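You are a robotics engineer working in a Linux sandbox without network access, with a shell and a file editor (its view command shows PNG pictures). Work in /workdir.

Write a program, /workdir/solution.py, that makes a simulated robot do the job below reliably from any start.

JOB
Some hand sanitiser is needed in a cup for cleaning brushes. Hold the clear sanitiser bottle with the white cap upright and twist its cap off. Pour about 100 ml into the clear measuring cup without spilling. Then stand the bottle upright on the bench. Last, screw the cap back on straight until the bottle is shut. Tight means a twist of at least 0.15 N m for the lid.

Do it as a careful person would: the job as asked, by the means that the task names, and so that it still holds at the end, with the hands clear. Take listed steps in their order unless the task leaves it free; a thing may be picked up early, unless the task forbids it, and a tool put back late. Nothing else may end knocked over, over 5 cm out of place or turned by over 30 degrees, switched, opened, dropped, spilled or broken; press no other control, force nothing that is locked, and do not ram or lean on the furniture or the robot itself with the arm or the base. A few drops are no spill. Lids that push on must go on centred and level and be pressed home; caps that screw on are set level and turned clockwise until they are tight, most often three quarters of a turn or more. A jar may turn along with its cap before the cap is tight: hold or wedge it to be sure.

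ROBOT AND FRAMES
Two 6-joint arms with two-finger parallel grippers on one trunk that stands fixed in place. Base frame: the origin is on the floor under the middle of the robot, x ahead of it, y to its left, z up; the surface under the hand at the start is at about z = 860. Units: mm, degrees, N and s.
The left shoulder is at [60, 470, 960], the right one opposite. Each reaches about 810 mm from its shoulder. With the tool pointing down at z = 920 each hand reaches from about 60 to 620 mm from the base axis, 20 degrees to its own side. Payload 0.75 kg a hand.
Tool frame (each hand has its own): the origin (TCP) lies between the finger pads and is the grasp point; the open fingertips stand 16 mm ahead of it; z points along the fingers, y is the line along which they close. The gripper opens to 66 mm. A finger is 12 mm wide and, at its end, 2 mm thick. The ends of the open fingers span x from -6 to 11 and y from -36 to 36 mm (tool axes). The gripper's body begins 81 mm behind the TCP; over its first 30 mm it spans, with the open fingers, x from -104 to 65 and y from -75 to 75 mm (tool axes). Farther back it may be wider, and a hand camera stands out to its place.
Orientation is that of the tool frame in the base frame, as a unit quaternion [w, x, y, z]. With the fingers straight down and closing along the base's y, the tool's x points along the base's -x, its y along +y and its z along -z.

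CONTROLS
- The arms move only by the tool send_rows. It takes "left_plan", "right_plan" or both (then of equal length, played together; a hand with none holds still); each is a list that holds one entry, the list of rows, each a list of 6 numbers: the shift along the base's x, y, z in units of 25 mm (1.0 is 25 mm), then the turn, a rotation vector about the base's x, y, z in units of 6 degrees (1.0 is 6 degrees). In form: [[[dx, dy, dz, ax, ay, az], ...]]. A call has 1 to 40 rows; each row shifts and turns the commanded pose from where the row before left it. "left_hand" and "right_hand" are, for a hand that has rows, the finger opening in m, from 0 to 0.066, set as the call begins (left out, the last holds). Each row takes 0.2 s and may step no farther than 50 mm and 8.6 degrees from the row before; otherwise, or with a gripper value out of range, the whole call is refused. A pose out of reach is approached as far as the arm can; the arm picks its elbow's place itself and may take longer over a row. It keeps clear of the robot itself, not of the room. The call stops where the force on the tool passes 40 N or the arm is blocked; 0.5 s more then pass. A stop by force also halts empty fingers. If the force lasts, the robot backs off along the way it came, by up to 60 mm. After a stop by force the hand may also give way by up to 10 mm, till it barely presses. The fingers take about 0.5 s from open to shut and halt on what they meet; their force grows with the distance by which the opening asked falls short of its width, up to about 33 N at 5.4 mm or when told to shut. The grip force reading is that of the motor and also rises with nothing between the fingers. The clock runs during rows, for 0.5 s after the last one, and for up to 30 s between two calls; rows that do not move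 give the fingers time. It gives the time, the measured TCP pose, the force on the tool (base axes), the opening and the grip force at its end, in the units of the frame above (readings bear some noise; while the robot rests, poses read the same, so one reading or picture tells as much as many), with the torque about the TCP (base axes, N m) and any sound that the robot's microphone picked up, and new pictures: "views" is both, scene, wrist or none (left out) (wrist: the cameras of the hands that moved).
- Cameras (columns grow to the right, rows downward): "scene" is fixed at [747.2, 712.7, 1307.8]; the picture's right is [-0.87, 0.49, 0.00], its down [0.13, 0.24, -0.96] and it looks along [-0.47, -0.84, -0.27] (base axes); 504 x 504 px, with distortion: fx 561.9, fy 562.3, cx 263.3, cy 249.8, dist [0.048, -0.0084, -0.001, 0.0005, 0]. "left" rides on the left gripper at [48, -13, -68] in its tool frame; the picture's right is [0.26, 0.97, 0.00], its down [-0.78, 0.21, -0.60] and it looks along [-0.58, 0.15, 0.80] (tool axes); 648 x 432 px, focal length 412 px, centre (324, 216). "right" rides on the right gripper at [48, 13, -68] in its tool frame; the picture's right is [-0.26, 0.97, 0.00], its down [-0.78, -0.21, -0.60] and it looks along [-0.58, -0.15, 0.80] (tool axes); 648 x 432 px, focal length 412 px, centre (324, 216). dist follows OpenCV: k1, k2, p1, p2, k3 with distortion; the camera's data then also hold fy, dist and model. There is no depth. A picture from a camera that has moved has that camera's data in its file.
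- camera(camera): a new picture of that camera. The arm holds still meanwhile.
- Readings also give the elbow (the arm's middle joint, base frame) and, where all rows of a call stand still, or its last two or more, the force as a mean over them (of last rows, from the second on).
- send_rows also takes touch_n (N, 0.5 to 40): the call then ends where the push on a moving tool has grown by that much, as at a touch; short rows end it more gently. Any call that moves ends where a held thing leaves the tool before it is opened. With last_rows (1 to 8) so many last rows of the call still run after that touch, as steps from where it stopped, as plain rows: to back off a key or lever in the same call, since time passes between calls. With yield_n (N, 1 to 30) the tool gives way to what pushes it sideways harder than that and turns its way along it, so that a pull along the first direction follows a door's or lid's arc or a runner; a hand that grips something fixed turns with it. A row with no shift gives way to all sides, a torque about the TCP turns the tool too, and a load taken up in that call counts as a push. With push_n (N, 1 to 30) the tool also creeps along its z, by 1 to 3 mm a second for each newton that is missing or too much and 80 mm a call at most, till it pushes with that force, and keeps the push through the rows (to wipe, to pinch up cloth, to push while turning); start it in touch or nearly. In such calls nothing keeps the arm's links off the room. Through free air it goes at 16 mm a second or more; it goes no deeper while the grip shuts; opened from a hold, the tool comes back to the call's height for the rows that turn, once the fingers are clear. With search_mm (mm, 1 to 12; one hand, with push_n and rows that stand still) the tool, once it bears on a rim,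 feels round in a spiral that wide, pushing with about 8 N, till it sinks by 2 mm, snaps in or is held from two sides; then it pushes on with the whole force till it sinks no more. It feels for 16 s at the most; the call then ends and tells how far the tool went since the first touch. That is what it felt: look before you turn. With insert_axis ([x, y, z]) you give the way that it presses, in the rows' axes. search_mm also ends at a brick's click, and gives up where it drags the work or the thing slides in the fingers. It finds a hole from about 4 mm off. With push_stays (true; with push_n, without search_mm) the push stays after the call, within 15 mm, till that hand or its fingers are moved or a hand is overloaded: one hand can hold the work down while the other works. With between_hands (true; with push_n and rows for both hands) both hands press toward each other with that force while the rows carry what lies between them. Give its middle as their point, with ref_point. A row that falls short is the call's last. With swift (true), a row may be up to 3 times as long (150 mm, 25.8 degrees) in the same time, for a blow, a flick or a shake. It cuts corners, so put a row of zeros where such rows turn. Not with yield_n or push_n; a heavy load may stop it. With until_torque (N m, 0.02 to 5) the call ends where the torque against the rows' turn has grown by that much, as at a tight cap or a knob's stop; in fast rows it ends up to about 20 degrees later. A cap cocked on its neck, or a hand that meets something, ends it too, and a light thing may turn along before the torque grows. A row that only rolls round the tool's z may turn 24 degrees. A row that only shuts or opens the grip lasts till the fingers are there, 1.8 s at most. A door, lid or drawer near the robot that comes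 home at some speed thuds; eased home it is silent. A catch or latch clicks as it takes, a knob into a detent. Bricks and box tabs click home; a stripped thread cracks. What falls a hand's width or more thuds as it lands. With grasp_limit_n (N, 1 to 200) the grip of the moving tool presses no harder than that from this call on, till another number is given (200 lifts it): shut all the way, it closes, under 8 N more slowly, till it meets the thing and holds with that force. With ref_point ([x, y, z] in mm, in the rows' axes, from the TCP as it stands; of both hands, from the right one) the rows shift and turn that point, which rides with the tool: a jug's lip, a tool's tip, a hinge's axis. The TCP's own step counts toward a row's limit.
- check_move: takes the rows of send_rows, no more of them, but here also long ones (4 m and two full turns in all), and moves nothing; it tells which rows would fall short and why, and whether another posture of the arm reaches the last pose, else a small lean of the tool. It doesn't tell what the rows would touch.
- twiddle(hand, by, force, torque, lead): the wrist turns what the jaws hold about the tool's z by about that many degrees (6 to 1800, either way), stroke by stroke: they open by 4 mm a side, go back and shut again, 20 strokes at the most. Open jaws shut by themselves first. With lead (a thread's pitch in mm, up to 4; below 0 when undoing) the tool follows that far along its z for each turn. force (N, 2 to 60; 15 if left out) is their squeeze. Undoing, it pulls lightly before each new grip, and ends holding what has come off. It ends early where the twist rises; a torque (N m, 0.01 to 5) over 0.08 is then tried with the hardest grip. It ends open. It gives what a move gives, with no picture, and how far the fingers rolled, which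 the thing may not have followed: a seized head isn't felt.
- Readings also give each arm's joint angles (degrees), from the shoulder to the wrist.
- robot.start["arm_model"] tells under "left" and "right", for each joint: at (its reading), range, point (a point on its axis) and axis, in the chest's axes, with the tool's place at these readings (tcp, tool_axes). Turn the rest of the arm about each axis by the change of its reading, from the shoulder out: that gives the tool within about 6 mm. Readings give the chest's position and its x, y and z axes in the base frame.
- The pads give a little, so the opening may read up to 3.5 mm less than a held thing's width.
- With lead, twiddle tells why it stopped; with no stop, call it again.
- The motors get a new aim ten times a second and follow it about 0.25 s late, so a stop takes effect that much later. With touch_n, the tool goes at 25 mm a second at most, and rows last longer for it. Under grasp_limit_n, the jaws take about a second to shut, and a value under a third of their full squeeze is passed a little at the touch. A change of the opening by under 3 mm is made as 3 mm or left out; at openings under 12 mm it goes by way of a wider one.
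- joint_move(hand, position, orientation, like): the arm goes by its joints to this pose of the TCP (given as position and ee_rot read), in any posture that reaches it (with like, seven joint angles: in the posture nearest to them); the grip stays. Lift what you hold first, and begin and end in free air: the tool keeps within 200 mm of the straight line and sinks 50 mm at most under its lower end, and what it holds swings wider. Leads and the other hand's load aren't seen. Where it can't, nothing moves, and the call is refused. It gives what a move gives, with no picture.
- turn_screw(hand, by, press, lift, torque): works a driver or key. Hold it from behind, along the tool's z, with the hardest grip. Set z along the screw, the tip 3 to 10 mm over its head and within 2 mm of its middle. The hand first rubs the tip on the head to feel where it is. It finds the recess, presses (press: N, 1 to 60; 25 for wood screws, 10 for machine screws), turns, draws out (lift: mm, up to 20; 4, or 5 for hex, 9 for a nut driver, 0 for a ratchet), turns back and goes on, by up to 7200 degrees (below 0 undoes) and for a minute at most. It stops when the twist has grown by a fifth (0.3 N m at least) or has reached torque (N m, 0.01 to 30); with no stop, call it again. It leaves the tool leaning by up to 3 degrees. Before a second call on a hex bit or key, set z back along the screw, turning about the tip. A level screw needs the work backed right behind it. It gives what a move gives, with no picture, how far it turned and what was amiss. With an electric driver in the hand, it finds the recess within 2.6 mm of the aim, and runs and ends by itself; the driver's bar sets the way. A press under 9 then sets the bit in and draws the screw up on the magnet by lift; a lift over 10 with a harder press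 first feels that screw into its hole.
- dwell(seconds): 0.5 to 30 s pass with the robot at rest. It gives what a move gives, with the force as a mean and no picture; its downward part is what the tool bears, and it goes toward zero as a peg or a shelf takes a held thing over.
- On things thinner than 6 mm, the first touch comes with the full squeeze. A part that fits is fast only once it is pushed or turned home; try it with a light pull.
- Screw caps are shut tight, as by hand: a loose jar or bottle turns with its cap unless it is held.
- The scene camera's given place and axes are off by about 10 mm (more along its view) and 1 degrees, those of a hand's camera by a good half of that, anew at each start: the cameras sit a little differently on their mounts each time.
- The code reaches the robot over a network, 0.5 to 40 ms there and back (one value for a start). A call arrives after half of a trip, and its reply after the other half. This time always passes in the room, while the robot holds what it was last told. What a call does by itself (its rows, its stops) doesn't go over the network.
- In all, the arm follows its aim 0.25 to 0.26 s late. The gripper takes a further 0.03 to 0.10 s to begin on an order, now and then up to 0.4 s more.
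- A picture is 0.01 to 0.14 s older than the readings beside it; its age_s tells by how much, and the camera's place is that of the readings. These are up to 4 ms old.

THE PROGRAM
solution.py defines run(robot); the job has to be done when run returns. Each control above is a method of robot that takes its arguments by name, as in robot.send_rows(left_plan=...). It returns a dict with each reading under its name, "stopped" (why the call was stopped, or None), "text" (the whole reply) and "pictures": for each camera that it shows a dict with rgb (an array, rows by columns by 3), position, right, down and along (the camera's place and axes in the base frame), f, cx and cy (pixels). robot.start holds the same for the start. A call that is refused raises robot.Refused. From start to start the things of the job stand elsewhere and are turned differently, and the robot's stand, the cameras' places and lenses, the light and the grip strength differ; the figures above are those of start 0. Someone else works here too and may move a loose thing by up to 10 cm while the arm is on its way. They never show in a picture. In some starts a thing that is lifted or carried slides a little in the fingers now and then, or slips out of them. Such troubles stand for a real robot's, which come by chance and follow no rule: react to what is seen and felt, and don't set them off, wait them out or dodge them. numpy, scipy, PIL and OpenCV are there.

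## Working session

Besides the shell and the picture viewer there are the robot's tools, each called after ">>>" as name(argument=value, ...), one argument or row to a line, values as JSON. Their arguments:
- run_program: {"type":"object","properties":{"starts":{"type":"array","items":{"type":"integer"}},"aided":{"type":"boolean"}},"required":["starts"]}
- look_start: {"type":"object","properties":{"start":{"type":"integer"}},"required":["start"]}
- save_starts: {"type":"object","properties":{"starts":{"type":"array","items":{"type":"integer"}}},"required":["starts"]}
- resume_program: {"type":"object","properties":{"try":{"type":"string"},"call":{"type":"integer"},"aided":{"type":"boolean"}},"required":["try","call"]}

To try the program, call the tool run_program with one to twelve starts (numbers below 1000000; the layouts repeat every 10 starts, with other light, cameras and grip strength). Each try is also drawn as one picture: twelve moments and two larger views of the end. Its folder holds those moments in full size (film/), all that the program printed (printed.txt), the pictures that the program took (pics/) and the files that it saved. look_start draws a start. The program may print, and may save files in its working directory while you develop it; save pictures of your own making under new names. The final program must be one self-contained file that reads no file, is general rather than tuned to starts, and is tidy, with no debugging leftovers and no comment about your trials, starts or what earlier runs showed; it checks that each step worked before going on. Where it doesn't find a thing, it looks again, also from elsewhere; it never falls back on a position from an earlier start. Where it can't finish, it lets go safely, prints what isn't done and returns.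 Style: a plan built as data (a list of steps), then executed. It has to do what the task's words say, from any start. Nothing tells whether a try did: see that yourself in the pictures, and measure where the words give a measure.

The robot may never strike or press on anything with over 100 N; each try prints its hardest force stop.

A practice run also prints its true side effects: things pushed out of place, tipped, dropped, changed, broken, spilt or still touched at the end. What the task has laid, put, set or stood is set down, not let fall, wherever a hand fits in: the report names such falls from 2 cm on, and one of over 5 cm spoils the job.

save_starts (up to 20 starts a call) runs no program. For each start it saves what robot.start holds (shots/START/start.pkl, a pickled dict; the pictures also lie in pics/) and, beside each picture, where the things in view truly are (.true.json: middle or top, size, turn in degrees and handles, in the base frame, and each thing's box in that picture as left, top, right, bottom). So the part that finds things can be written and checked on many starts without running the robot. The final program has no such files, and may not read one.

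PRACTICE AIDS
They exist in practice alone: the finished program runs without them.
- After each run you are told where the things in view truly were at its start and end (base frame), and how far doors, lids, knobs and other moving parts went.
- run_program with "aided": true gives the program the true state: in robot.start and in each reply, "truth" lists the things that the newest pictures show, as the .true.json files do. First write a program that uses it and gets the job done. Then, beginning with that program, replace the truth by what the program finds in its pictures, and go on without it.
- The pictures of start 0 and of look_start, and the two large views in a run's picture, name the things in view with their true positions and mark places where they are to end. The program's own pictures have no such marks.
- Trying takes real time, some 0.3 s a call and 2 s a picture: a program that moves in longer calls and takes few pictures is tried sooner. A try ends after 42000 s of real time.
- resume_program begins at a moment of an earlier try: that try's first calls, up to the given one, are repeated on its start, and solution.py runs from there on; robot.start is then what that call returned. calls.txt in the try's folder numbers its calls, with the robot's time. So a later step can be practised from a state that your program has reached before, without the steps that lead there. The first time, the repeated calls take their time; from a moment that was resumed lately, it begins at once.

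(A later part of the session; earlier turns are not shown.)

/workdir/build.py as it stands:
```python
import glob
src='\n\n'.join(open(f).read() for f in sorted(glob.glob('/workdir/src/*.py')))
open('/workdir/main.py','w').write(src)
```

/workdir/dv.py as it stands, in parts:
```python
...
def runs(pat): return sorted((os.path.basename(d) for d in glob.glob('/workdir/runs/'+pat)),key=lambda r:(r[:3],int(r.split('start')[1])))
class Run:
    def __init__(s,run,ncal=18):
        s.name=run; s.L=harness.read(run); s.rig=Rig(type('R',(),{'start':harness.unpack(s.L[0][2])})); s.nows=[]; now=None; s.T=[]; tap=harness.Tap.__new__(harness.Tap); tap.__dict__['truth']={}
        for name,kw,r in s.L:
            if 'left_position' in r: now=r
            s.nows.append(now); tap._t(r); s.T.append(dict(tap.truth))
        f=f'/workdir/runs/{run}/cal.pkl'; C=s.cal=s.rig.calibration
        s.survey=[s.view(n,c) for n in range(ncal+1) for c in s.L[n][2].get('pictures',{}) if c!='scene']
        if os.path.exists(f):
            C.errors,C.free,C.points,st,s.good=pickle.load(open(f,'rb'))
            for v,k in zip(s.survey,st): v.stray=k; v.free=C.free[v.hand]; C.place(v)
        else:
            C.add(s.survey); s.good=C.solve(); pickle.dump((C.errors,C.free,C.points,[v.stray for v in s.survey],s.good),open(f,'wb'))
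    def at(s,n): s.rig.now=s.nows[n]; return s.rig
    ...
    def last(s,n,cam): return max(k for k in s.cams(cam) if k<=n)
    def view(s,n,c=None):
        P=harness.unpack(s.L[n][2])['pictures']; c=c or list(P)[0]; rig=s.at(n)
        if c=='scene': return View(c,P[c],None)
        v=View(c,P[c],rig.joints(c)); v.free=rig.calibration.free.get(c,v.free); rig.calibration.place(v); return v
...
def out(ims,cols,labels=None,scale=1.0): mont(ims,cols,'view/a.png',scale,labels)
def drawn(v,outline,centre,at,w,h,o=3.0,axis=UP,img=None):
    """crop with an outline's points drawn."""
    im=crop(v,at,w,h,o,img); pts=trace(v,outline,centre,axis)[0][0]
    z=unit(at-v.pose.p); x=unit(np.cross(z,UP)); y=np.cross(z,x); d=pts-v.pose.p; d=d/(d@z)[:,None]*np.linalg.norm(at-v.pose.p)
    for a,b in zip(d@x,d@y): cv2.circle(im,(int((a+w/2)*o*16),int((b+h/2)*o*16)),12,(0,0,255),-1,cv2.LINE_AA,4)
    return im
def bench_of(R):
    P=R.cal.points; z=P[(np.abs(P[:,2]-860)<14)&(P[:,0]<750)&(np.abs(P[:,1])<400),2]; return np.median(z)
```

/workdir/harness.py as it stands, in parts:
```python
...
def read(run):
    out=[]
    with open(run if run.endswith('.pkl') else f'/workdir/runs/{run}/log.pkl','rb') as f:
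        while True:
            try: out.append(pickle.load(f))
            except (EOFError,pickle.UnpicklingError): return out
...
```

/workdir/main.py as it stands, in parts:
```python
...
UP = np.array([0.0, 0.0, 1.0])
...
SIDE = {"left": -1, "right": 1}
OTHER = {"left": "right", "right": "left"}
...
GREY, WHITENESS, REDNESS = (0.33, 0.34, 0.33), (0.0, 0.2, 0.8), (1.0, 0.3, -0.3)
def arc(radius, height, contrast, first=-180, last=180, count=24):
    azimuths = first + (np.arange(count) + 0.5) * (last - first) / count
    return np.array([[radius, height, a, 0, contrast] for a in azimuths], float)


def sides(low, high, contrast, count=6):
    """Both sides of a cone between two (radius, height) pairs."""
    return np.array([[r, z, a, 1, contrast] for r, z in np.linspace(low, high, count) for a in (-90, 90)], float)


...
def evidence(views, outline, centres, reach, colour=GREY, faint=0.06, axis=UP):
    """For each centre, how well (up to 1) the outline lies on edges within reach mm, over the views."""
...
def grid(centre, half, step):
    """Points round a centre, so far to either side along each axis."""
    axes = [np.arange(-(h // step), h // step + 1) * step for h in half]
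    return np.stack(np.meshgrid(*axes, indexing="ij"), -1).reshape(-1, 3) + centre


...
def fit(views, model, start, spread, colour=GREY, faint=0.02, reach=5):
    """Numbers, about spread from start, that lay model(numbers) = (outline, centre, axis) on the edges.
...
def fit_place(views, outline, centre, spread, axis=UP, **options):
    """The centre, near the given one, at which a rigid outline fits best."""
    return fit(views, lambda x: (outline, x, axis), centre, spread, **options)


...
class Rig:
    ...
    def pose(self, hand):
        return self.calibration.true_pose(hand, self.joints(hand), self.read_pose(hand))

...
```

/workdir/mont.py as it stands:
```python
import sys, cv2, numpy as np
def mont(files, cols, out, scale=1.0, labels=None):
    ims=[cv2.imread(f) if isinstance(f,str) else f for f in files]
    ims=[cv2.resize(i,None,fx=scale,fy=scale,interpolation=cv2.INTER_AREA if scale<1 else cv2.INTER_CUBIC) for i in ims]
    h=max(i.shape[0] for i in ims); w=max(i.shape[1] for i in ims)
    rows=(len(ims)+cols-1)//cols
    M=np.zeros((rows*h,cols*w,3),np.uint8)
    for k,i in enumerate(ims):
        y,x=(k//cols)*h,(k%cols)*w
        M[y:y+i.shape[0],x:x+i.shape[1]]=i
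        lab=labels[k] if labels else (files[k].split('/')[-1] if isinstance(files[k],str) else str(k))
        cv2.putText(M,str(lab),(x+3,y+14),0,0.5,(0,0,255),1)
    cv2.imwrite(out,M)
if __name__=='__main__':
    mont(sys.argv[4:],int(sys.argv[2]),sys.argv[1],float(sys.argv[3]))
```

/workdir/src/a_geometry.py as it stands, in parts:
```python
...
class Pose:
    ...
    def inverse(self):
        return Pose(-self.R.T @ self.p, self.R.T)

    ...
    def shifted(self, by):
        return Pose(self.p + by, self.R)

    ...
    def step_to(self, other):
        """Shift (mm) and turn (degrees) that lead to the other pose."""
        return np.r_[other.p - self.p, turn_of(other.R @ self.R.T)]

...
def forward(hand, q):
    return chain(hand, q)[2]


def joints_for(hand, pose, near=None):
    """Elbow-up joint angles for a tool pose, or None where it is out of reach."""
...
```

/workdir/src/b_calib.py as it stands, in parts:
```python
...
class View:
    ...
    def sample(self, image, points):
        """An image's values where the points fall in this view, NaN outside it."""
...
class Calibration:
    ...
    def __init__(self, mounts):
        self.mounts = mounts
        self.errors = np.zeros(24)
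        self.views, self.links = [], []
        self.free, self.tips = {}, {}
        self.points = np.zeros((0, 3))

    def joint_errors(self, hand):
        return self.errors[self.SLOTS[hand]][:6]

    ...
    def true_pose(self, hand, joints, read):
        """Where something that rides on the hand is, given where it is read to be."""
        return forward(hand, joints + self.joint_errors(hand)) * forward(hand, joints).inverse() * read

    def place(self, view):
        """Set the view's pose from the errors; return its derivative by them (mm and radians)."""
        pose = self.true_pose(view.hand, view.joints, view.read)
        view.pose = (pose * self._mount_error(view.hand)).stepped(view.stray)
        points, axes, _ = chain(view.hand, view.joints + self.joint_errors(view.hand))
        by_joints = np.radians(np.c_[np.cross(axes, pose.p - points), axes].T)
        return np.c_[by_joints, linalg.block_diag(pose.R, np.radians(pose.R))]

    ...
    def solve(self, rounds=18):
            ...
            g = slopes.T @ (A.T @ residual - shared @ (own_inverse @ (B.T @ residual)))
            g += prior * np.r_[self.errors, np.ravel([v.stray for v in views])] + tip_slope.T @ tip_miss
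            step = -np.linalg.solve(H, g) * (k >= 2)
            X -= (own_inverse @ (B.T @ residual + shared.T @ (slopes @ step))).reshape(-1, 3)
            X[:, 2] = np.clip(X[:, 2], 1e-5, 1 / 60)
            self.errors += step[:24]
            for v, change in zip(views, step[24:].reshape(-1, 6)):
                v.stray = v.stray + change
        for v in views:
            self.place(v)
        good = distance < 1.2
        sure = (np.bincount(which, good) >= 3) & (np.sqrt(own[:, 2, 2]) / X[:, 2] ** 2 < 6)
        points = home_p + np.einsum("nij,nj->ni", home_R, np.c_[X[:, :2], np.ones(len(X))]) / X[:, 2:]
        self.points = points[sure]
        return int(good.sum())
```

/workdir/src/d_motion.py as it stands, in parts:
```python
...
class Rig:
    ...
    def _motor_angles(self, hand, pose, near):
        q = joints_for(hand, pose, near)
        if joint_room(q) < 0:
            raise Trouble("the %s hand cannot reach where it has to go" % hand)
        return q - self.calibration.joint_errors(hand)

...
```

View /workdir/view/a.png

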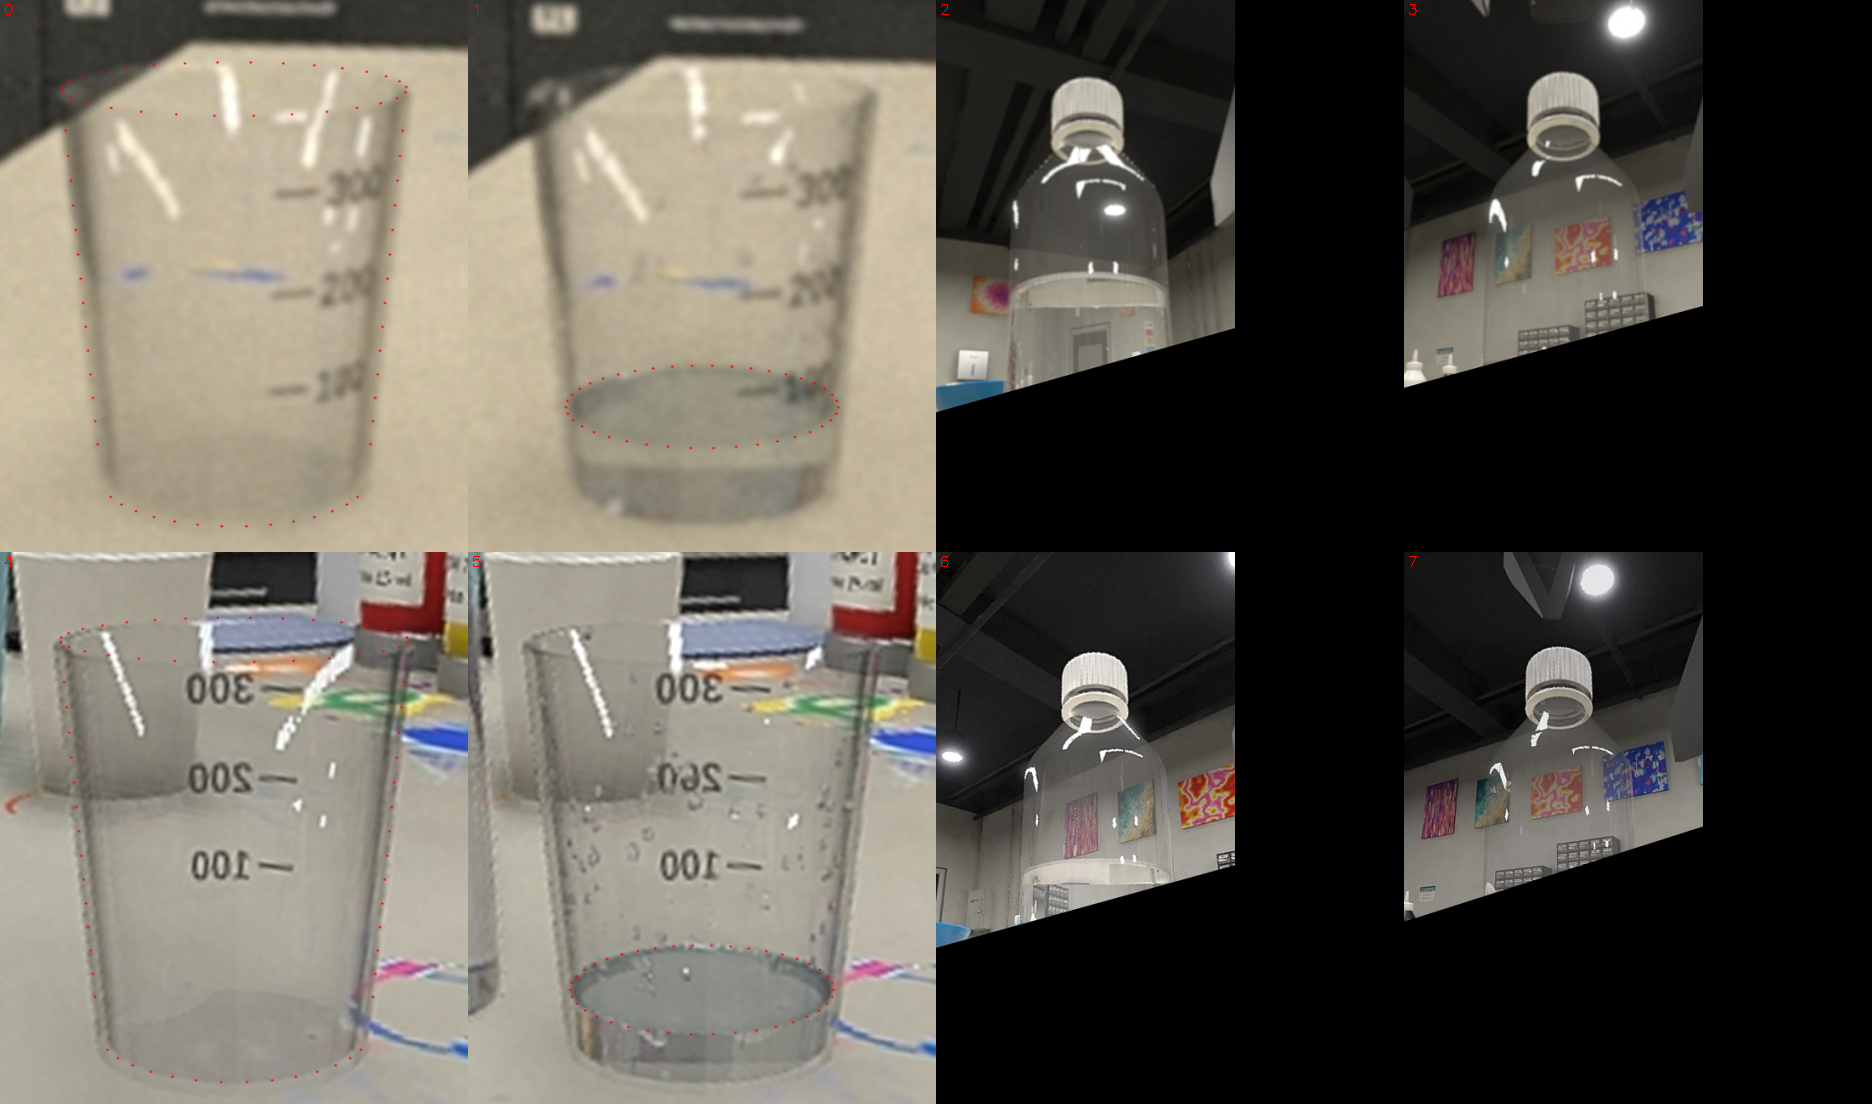

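```bash
cd /workdir && cat exp3.py | tail -25; cut -c1-330 runs/008_start12/out.txt | tail -14; python - <<'E'
from dv import *
for r in ('008_start12','008_start16','008_start19'):
    R=Run(r)
    for n,(name,kw,rep) in enumerate(R.L):
        if 'push_n' in kw:
            h=[k for k in SIDE if k+'_plan' in kw][0]
            print(r,n,len(kw[h+'_plan'][0]),'dt',round(rep['t']-R.nows[n-1]['t'],1),R.at(n-1).pose(h).step_to(R.at(n).pose(h)),rep[h+'_wrist_force'],'next',R.at(n).pose(h).step_to(R.at(n+1).pose(h)),R.L[n+1][0])
print(rep['text'][:0]); print([x[2]['text'] for x in R.L if 'push_n' in x[1]][0][:1500])
E
```

```text
def run(robot):
    rig=Rig(robot); T=robot.truth; S=int(os.getcwd().split('start')[-1])
    CAM={h:rig.read_pose(h).inverse()*View(h,rig.now['pictures'][h],rig.joints(h),66).read for h in SIDE}
    def snap(tag,*cams):
        for c in cams: rig.call('camera',camera=c)
        print(robot.n,tag,rig.now['t'],*[(k[:3],v['centre'],v['tilt']) for k,v in T.items()],rig.pose(H).p,rig.gap(H))
    foot=lambda k:np.r_[T[k]['centre'][:2],860.]
    survey(rig)
    cwd=os.getcwd(); os.chdir('/workdir'); O=t5.others(S%10); os.chdir(cwd)
    B,K=foot('sanitiser bottle'),foot('mixing cup')
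    H,g,W,hw=choose_hands(B,K,O,SPOTS); C=OTHER[H]; print(H,g,W,hw,B,K)
    rig.swing(C,mirrored(C,(280,-330,1190,35,90,0)))
    A=approach(holding(B,g)); rig.swing(H,A[0]); snap('hover','scene')
    if np.linalg.norm(foot('sanitiser bottle')-B)>3: print('MOVED'); return
    rig.go(H,A[1],rest=3); snap('pre',H,'scene')
    if np.linalg.norm(foot('sanitiser bottle')-B)>3: print('MOVED'); return
    rig.go(H,A[2].shifted(-A[2].R[:,2]*50),shift=12,rest=3); snap('pre2',H)
    rig.go(H,A[2],shift=10); rig.settle(H,A[2],within=2,tries=2); snap('at',H)
    rig.fingers(H,0,5); snap('gripped',H,'scene')
    rig.go(H,rig.pose(H).shifted(UP*40),shift=12,rest=2); snap('lifted',H,'scene')
    rig.go(H,A[2].shifted(UP*15),shift=8); snap('low','scene')
    try:
        r=rig.call('send_rows',**{H+'_plan':[[STILL]*8]},push_n=3,insert_axis=[0,0,-1]); snap('pushed','scene'); print(r[H+'_wrist_force'])
    except robot.Refused: pass
    rig.fingers(H,66,4); snap('released',H,'scene'); print(rig.now[H+'_wrist_force'])
cal 1029 [-0.62, 0.32, -0.13, 1.59, 0.4, -0.35, 5.43, -0.07, -2.83, -0.11, 0.24, 0.12, -1.0, -0.3, 0.1, 2.5, 1.6, -3.29, 3.71, 7.04, 1.19, 0.01, -0.52, -0.55]
right 29.831105128786653 [320.  60. 860.] 63.86899945506142 [ 489. -224.  860.] [459. 133. 860.]
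21 hover 29.9 ('san', [489.0, -224.0, 949.0], 0) ('mix', [459.0, 133.0, 908.0], 0) ('lid', [489.0, -224.0, 1033.0], 0) [ 414. -267. 1109.] 66.1
24 pre 32.2 ('san', [489.0, -224.0, 949.0], 0) ('mix', [459.0, 133.0, 908.0], 0) ('lid', [489.0, -224.0, 1033.0], 0) [ 411. -270.  958.] 66.1
26 pre2 34.2 ('san', [489.0, -224.0, 949.0], 0) ('mix', [459.0, 133.0, 908.0], 0) ('lid', [489.0, -224.0, 1033.0], 0) [ 446. -248.  960.] 66.1
28 at 35.8 ('san', [489.0, -224.0, 949.0], 0) ('mix', [459.0, 133.0, 908.0], 0) ('lid', [489.0, -224.0, 1033.0], 0) [ 489. -223.  959.] 66.1
31 gripped 37.5 ('san', [490.0, -225.0, 949.0], 0) ('mix', [459.0, 133.0, 908.0], 0) ('lid', [491.0, -225.0, 1034.0], 0) [ 490. -222.  959.] 49.5
34 lifted 39.3 ('san', [489.0, -225.0, 984.0], 1) ('mix', [459.0, 133.0, 908.0], 0) ('lid', [491.0, -225.0, 1069.0], 1) [ 489. -222.  994.] 49.5
36 low 40.5 ('san', [489.0, -227.0, 966.0], 0) ('mix', [459.0, 133.0, 908.0], 0) ('lid', [490.0, -228.0, 1051.0], 0) [ 489. -225.  976.] 49.5
38 pushed 42.7 ('san', [489.0, -227.0, 949.0], 0) ('mix', [459.0, 133.0, 908.0], 0) ('lid', [489.0, -228.0, 1034.0], 0) [ 489. -225.  959.] 49.5
[-0.8, -1.6, 10.1]
41 released 44.2 ('san', [489.0, -227.0, 949.0], 0) ('mix', [459.0, 133.0, 908.0], 0) ('lid', [489.0, -227.0, 1033.0], 0) [ 490. -226.  955.] 66.1
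[0.7, 0.1, 7.0]
real 320 s cpu 3 s calls 41
008_start12 37 8 dt 2.2 [  0.1  -0.2 -16.8   0.3  -0.9  -0. ] [-0.8, -1.6, 10.1] next [0. 0. 0. 0. 0. 0.] camera
008_start16 39 8 dt 2.2 [  0.2  -0.1 -23.   -0.   -0.1   0.2] [0.7, 0.6, 4.7] next [0. 0. 0. 0. 0. 0.] camera
008_start19 37 8 dt 2.2 [ -0.   -0.4 -21.8  -0.2  -0.2  -0.1] [0.2, -2.4, 4.6] next [0. 0. 0. 0. 0. 0.] camera

t: 43.4
left_position: [394.6, -97.2, 958.1]
left_ee_rot: [0.607, 0.342, 0.624, -0.353]
left_wrist_force: [0.2, -2.4, 4.6]
left_mean force: [-1.38, 2.15, 4.03]
left_wrist_torque: [0.33, 0.26, 0.04]
left_finger_gap: 52.4
left_finger_force: 26.7
left_joint angles: [59.7, 38.4, 0.0, 92.8, 1.3, -40.4, 0.5]
left_elbow: [177.1, 269.1, 1158.0]
right_position: [277.7, -330.6, 1182.9]
right_ee_rot: [-0.023, -0.277, 0.961, -0.005]
right_wrist_force: [3.7, 2.6, 1.3]
right_mean force: [3.71, 3.55, 1.53]
right_wrist_torque: [0.03, 0.01, 0.0]
right_finger_gap: 66.1
right_finger_force: 0.1
right_joint angles: [32.5, -12.8, 0.0, 79.9, 0.2, 115.6, 0.3]
right_elbow: [52.9, -475.0, 1265.8]
left joints allow a turn about the tool's z of: [170.0, -170.0]
chest position: [0.0, 0.0, 960.1]
chest axes: [[1.0, 0.0, 0.0], [0.0, 1.0, 0.0], [0.0, 0.0, 1.0]]
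```

```bash
cd /workdir && cat > t14.py <<'E'
from dv import *
ims=[];lab=[]
for r,tags in (('007_start0',('regripped','by cup','55','back','above cap','cap gripped','cap up','cap over bench','over cap','cap taken','cap over','tight')),):
    R=Run(r); n0=R.tags('watch')[0]; C=[h for h in SIDE if R.last(n0,h)==n0][0]; H=OTHER[C]
    for i,t in enumerate(tags):
        n=R.tags(t)[0]; h=H if i<4 else C; v=R.view(R.last(n,h),h); ims.append(v.rgb[:,:,::-1].copy()); lab.append(t)
out(ims,3,lab,0.95)
E
python t14.py
```

```text
(no output)
```

View /workdir/view/a.png

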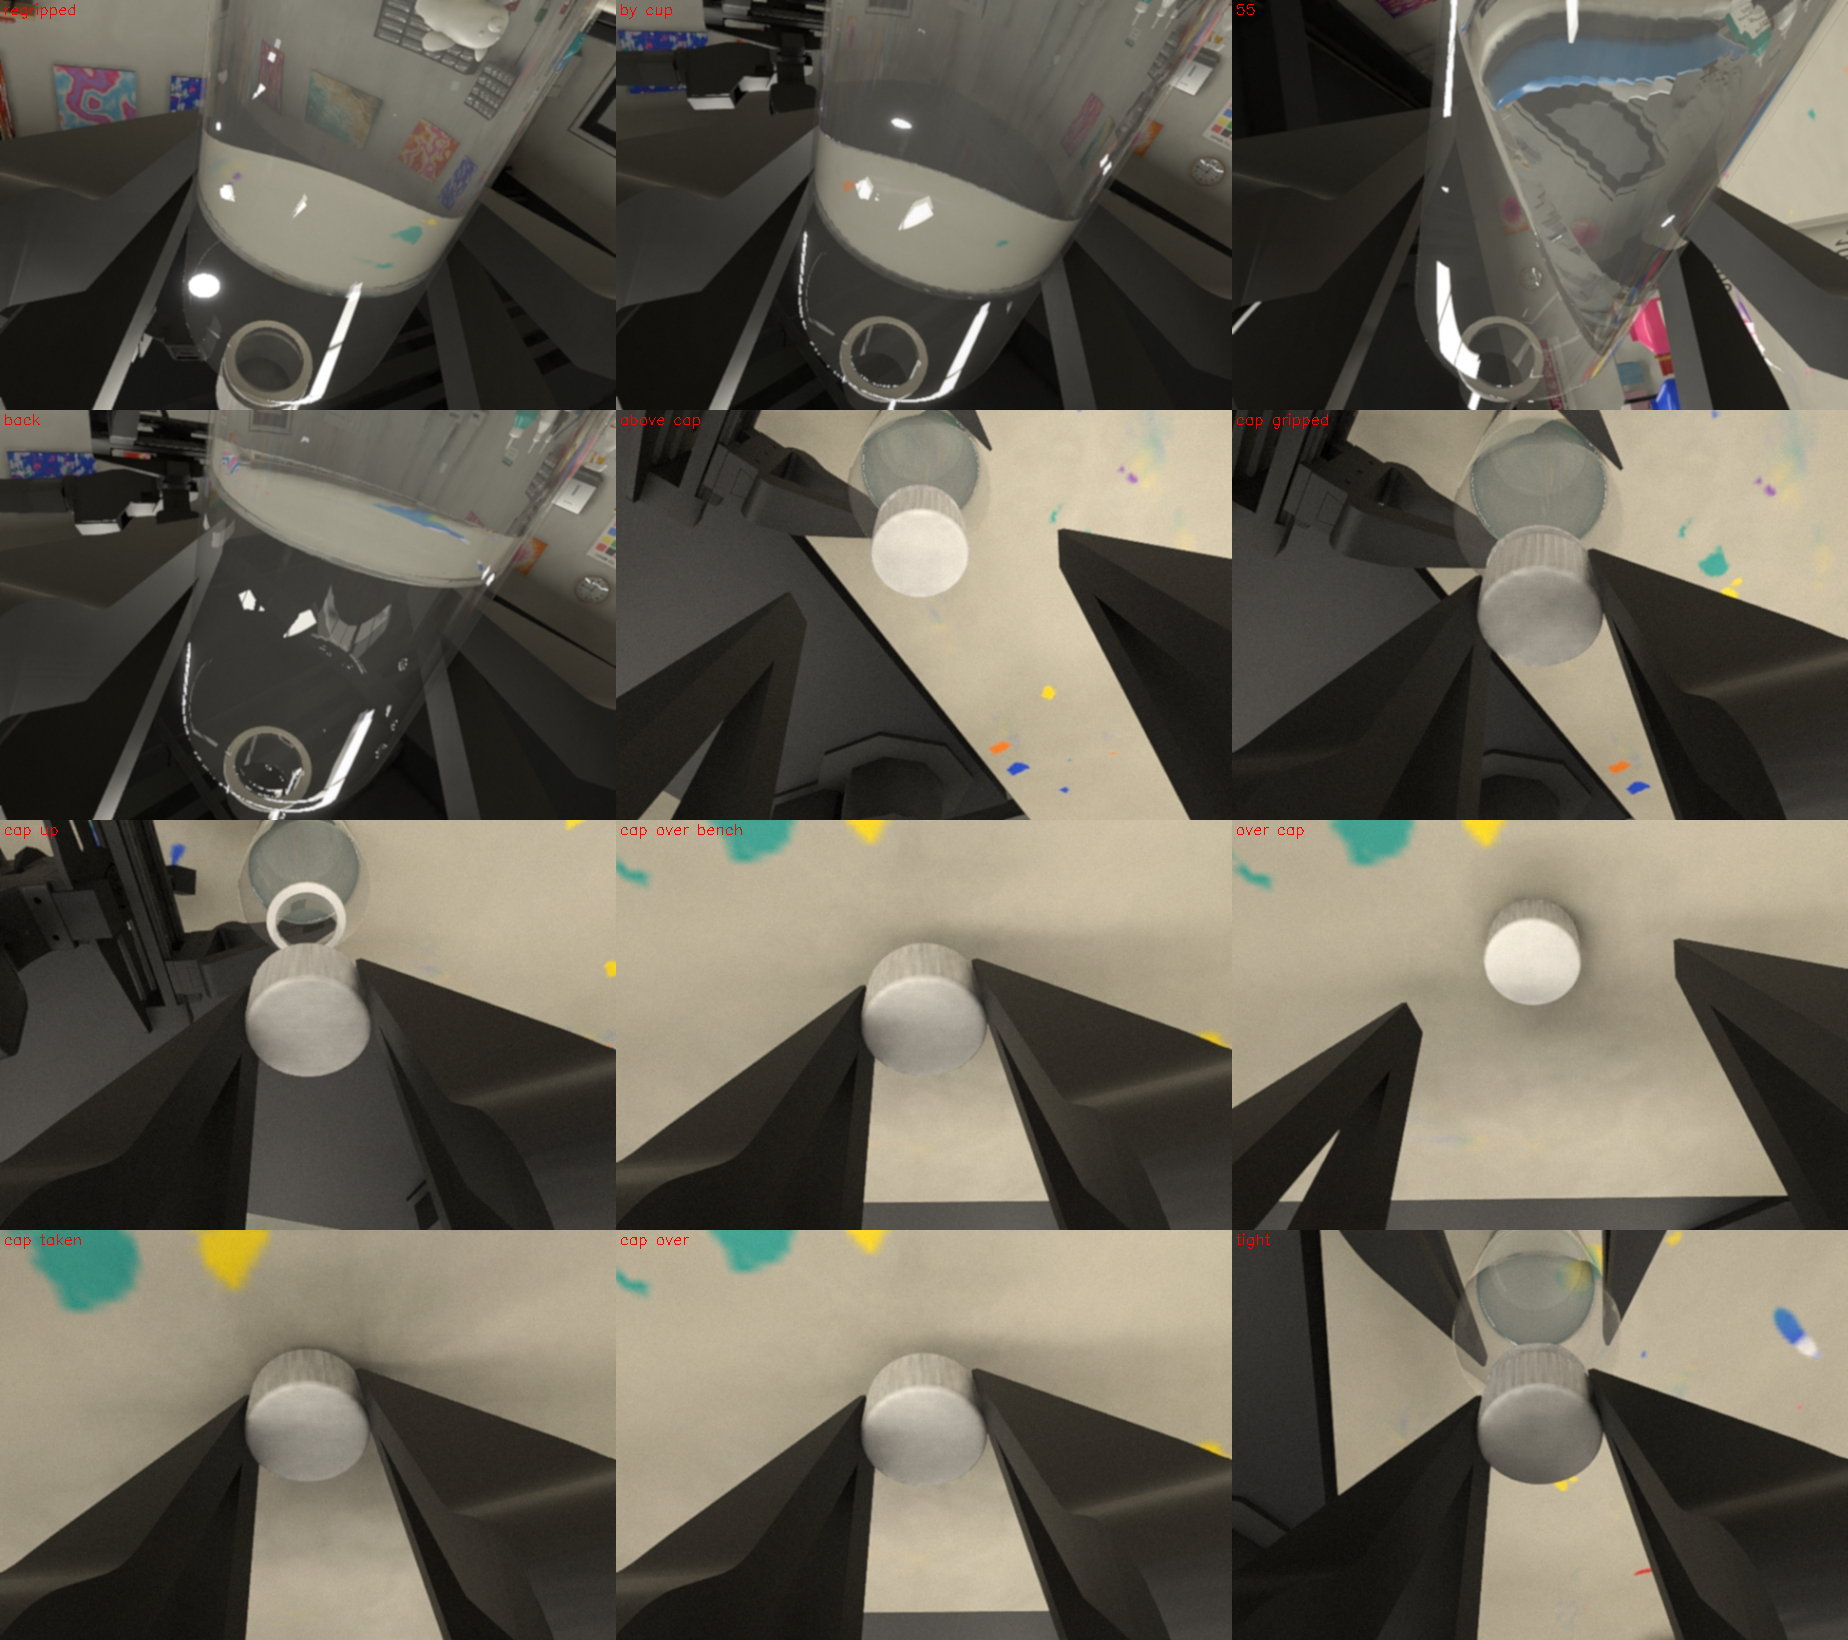

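```bash
cd /workdir && cat > t15.py <<'E'
from dv import *
def ring(Ro,Ri,t,z=0): return np.r_[arc(Ro,z-t/2,1,-80,80,10),arc(Ro,z+t/2,1,100,260,10),arc(Ri,z+t/2,-1,-80,80,10),arc(Ri,z-t/2,-1,100,260,10)]
def under(Ro,Ri,t,z,Rc,hc): return np.r_[arc(Ro,z-t/2,1,100,260,10),arc(Ro,z+t/2,1,-60,60,8),arc(Ri,z-t/2,-1,-80,80,10),arc(Ri,z+t/2,-1,100,260,10),arc(Rc-.3,0,1,-70,70,10),sides((Rc,-hc+2),(Rc,-2),1,5),arc(Rc,-hc,1,-60,60,8)]
def held(Rt,Rc,hc): return np.r_[arc(Rt,0,1,100,260,14),arc(Rt,0,1,-60,60,10),arc(Rc,-hc,0,-60,60,10),sides((Rc,-hc+2),(Rc,-2),0,4)]
ims=[]
for r in runs('007_*'):
    R=Run(r)
    if not R.tags('cap up'): continue
    n0=R.tags('watch')[0]; C=[h for h in SIDE if R.last(n0,h)==n0][0]; H=OTHER[C]
    n=R.tags('above cap')[0]; v=R.view(R.last(n,C),C); g=np.array(R.T[n]['lid']['centre'])+UP*8
    G=grid(g,[14,14,0],1.5); top=G[np.argmax(evidence([v],arc(13.5,0,1),G,1.5,WHITENESS,0.08))]; top,s=fit_place([v],arc(13.5,0,1),top,[5,5,5],colour=WHITENESS)
    x,s=fit([v],lambda x:(held(13.5,*x[3:]),x[:3],UP),[*top,14,16],[3,3,3,1,2],colour=WHITENESS,reach=3); print(r[-1],'cap',x[:3]-top,np.round(x[3:],2).tolist(),'%.2f'%s)
    ims.append(drawn(v,held(13.5,*x[3:]),x[:3],top-UP*5,50,50,7))
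    m=R.tags('cap up')[0]; top=top+np.r_[np.subtract(R.T[m]['sanitiser bottle']['centre'],R.T[n]['sanitiser bottle']['centre'])]; v=R.view(R.last(m,C),C)
    G=grid(top-UP*20,[8,8,0],1); c=G[np.argmax(evidence([v],ring(14.5,11.5,2),G,1,WHITENESS,0.08))]
    x,s=fit([v],lambda x:(ring(*x[3:]),x[:3],UP),[*c,14.5,11.5,2],[3,3,5,.001,1,2],colour=WHITENESS,reach=3); print('   ring',x[:3]-top,np.round(x[3:],2).tolist(),'%.2f'%s)
    ims.append(drawn(v,ring(*x[3:]),x[:3],x[:3],50,50,7))
    n=R.tags('pre')[0]; v=R.view(R.last(n,H),H); g=np.array(R.T[n]['lid']['centre'])+UP*8
    U=under(14.5,11.5,3,-20,14,16); G=grid(g,[14,14,8],1.5); c=G[np.argmax(evidence([v],U,G,1.2,WHITENESS,0.08))]
    x,s=fit([v],lambda x:(under(*x[3:7],14,x[7]),x[:3],UP),[*c,14.5,11.5,3,-20,16],[5,5,5,1,1,2,3,2],colour=WHITENESS,reach=3); print('   under',x[:3]-g,np.round(x[3:],2).tolist(),'%.2f'%s)
    ims.append(drawn(v,under(*x[3:7],14,x[7]),x[:3],x[:3]-UP*12,50,50,7))
out(ims[0::3]+ims[1::3]+ims[2::3],5)
E
python t15.py
```

```text
0 cap [0.1 0.1 0.2] [13.95, 17.64] 0.93
   ring [ -1.9  -2.3 -23.8] [14.5, 11.33, 1.13] 0.76
   under [-6.   1.6 -0.1] [14.16, 11.51, 2.31, -20.53, 19.02] 0.74
1 cap [0.1 0.1 0. ] [13.92, 17.92] 0.95
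   ring [ -0.7   2.  -26.2] [14.5, 11.27, 0.68] 0.73
   under [ 3.  -3.2 -4.5] [14.24, 11.66, 1.98, -20.27, 18.77] 0.76
3 cap [-0.   0.2 -0.2] [13.86, 17.42] 0.90
   ring [  0.1   6.  -25.5] [14.5, 11.29, 1.23] 0.58
   under [-3.5 -2.4 -0.7] [13.99, 11.36, 2.22, -20.42, 19.05] 0.73
6 cap [0.1 0.  0.1] [14.0, 18.09] 0.93
   ring [ -3.9   1.9 -26.9] [14.5, 11.18, 0.28] 0.93
   under [ 1.2 -6.5 -0.2] [14.01, 11.08, 1.91, -20.15, 18.94] 0.76
7 cap [0.1 0.1 0.2] [13.88, 17.75] 0.98
   ring [ -1.5   1.8 -25.8] [14.5, 11.24, -0.07] 0.88
   under [ 5.   0.7 -1.6] [14.25, 11.55, 1.94, -20.34, 18.78] 0.67
```

View /workdir/view/a.png

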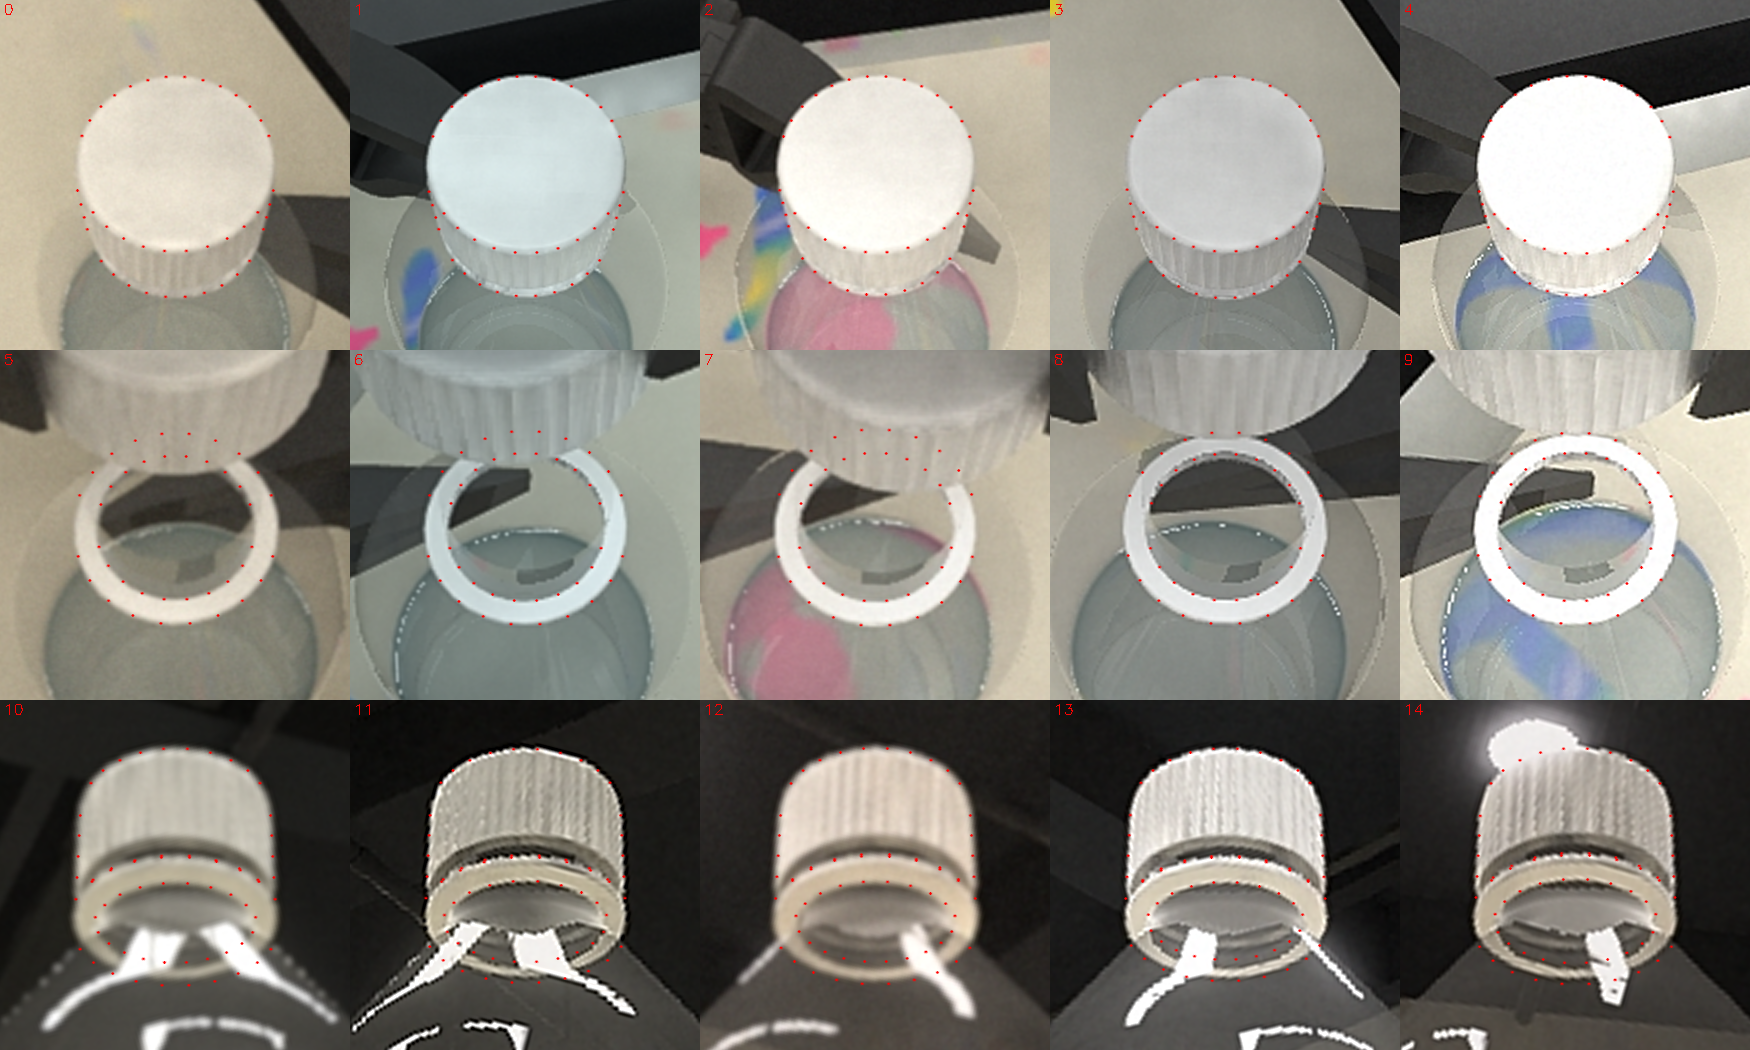

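```bash
cd /workdir
cat > src/0_head.py <<'E'
"""Uncap a sanitiser bottle, pour 100 ml into the clear measuring cup, stand it down and cap it.

Lengths are in mm and angles in degrees, in the robot's base frame.
"""
import collections
import math

import cv2
import numpy as np
from scipy import linalg, ndimage, sparse, spatial
from scipy.spatial.transform import Rotation

BENCH = 860.0
BOTTLE_RADIUS, BOTTLE_HEIGHT, MOUTH_RADIUS = 28.0, 178.0, 12.0
RING_HEIGHT = 160.7  # of the white ring on the bottle's neck
CAP_RADIUS, CAP_HEIGHT, SHUT_HEIGHT = 14.0, 16.0, 181.0
CUP_RADIUS, CUP_HEIGHT = 40.0, 95.0
CUP_BORE, CUP_FLARE, CUP_FLOOR = 31.0, 0.075, 2.0  # inner radius at the foot, its growth with height, floor
DOSE = 100.0  # ml
E
python - <<'E'
import re
p='/workdir/src/b_calib.py'; s=open(p).read()
s=s.replace('''        self.errors = np.zeros(24)
''','''        self.errors = np.zeros(24)
        self.lift = np.zeros(3)  # brings the bench, as it is seen, to its height
''')
s=s.replace('''        return forward(hand, joints + self.joint_errors(hand)) * forward(hand, joints).inverse() * read
''','''        tool = forward(hand, joints + self.joint_errors(hand)).shifted(self.lift)
        return tool * forward(hand, joints).inverse() * read
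''')
s=s.replace('''        self.points = np.zeros((0, 3))

''','''
''')
s=s.replace('''        for v in views:
            self.place(v)
        good = distance < 1.2
        sure = (np.bincount(which, good) >= 3) & (np.sqrt(own[:, 2, 2]) / X[:, 2] ** 2 < 6)
        points = home_p + np.einsum("nij,nj->ni", home_R, np.c_[X[:, :2], np.ones(len(X))]) / X[:, 2:]
        self.points = points[sure]
        return int(good.sum())
''','''        good = distance < 1.2
        sure = (np.bincount(which, good) >= 3) & (np.sqrt(own[:, 2, 2]) / X[:, 2] ** 2 < 6)
        points = home_p + np.einsum("nij,nj->ni", home_R, np.c_[X[:, :2], np.ones(len(X))]) / X[:, 2:]
        on_bench = sure & (np.abs(points - [480, 0, BENCH]) < [270, 400, 15]).all(1)
        if on_bench.sum() > 10:
            self.lift[2] += BENCH - np.median(points[on_bench, 2])
        for v in views:
            self.place(v)
        return int(good.sum())
''')
open(p,'w').write(s)
p='/workdir/src/d_motion.py'; s=open(p).read()
s=s.replace("q = joints_for(hand, pose, near)\n        if joint_room","q = joints_for(hand, pose.shifted(-self.calibration.lift), near)\n        if joint_room")
open(p,'w').write(s)
p='/workdir/dv.py'; s=open(p).read()
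s=s.replace('C.errors,C.free,C.points,st','C.errors,C.free,C.lift,st').replace('(C.errors,C.free,C.points,','(C.errors,C.free,C.lift,')
s=s[:s.index('def bench_of')]
open(p,'w').write(s)
E
rm runs/*/cal.pkl; python build.py
cat > t16.py <<'E'
from dv import *
ims=[]
cells=grid([480,0,BENCH],[330,620,0],10); sh=(67,125)
for s in range(10,20):
    R=Run('008_start%d'%s); L=[]
    for v in R.survey:
        im=cv2.GaussianBlur(v.rgb.max(2).astype(np.float32),(0,0),2); im[v.free==0]=np.nan
        o=v.sample(im,cells); L.append(o/np.nanpercentile(o,65))
    L=np.ma.masked_invalid(L); light=np.ma.median(L,0).filled(np.nan).reshape(sh)
    ref=ndimage.percentile_filter(np.nan_to_num(light,nan=.9),75,19); q=light/ref
    im=np.clip(np.nan_to_num(q)*200,0,255).astype(np.uint8); im=cv2.cvtColor(im,cv2.COLOR_GRAY2BGR)
    d=ndimage.binary_opening(q<0.93,np.ones((3,3))); im[d,2]=255
    d=ndimage.binary_opening(q<0.87,np.ones((2,2))); im[d,1]=0
    ims.append(cv2.resize(im[::-1,::-1],None,fx=4.5,fy=4.5,interpolation=cv2.INTER_NEAREST)); print(s,R.good,R.cal.lift)
out(ims,3,list(range(10)))
E
python t16.py
```

```text
10 1541 [ 0.   0.  -2.6]
11 1453 [0.  0.  4.3]
12 1436 [ 0.   0.  -1.1]
13 1615 [ 0.   0.  -0.4]
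14 1612 [0.  0.  1.8]
15 1873 [ 0.   0.  -0.9]
16 1504 [ 0.   0.  -1.1]
17 1727 [ 0.   0.  -0.7]
18 1346 [ 0.   0.  -2.8]
19 1919 [0.  0.  0.8]
```

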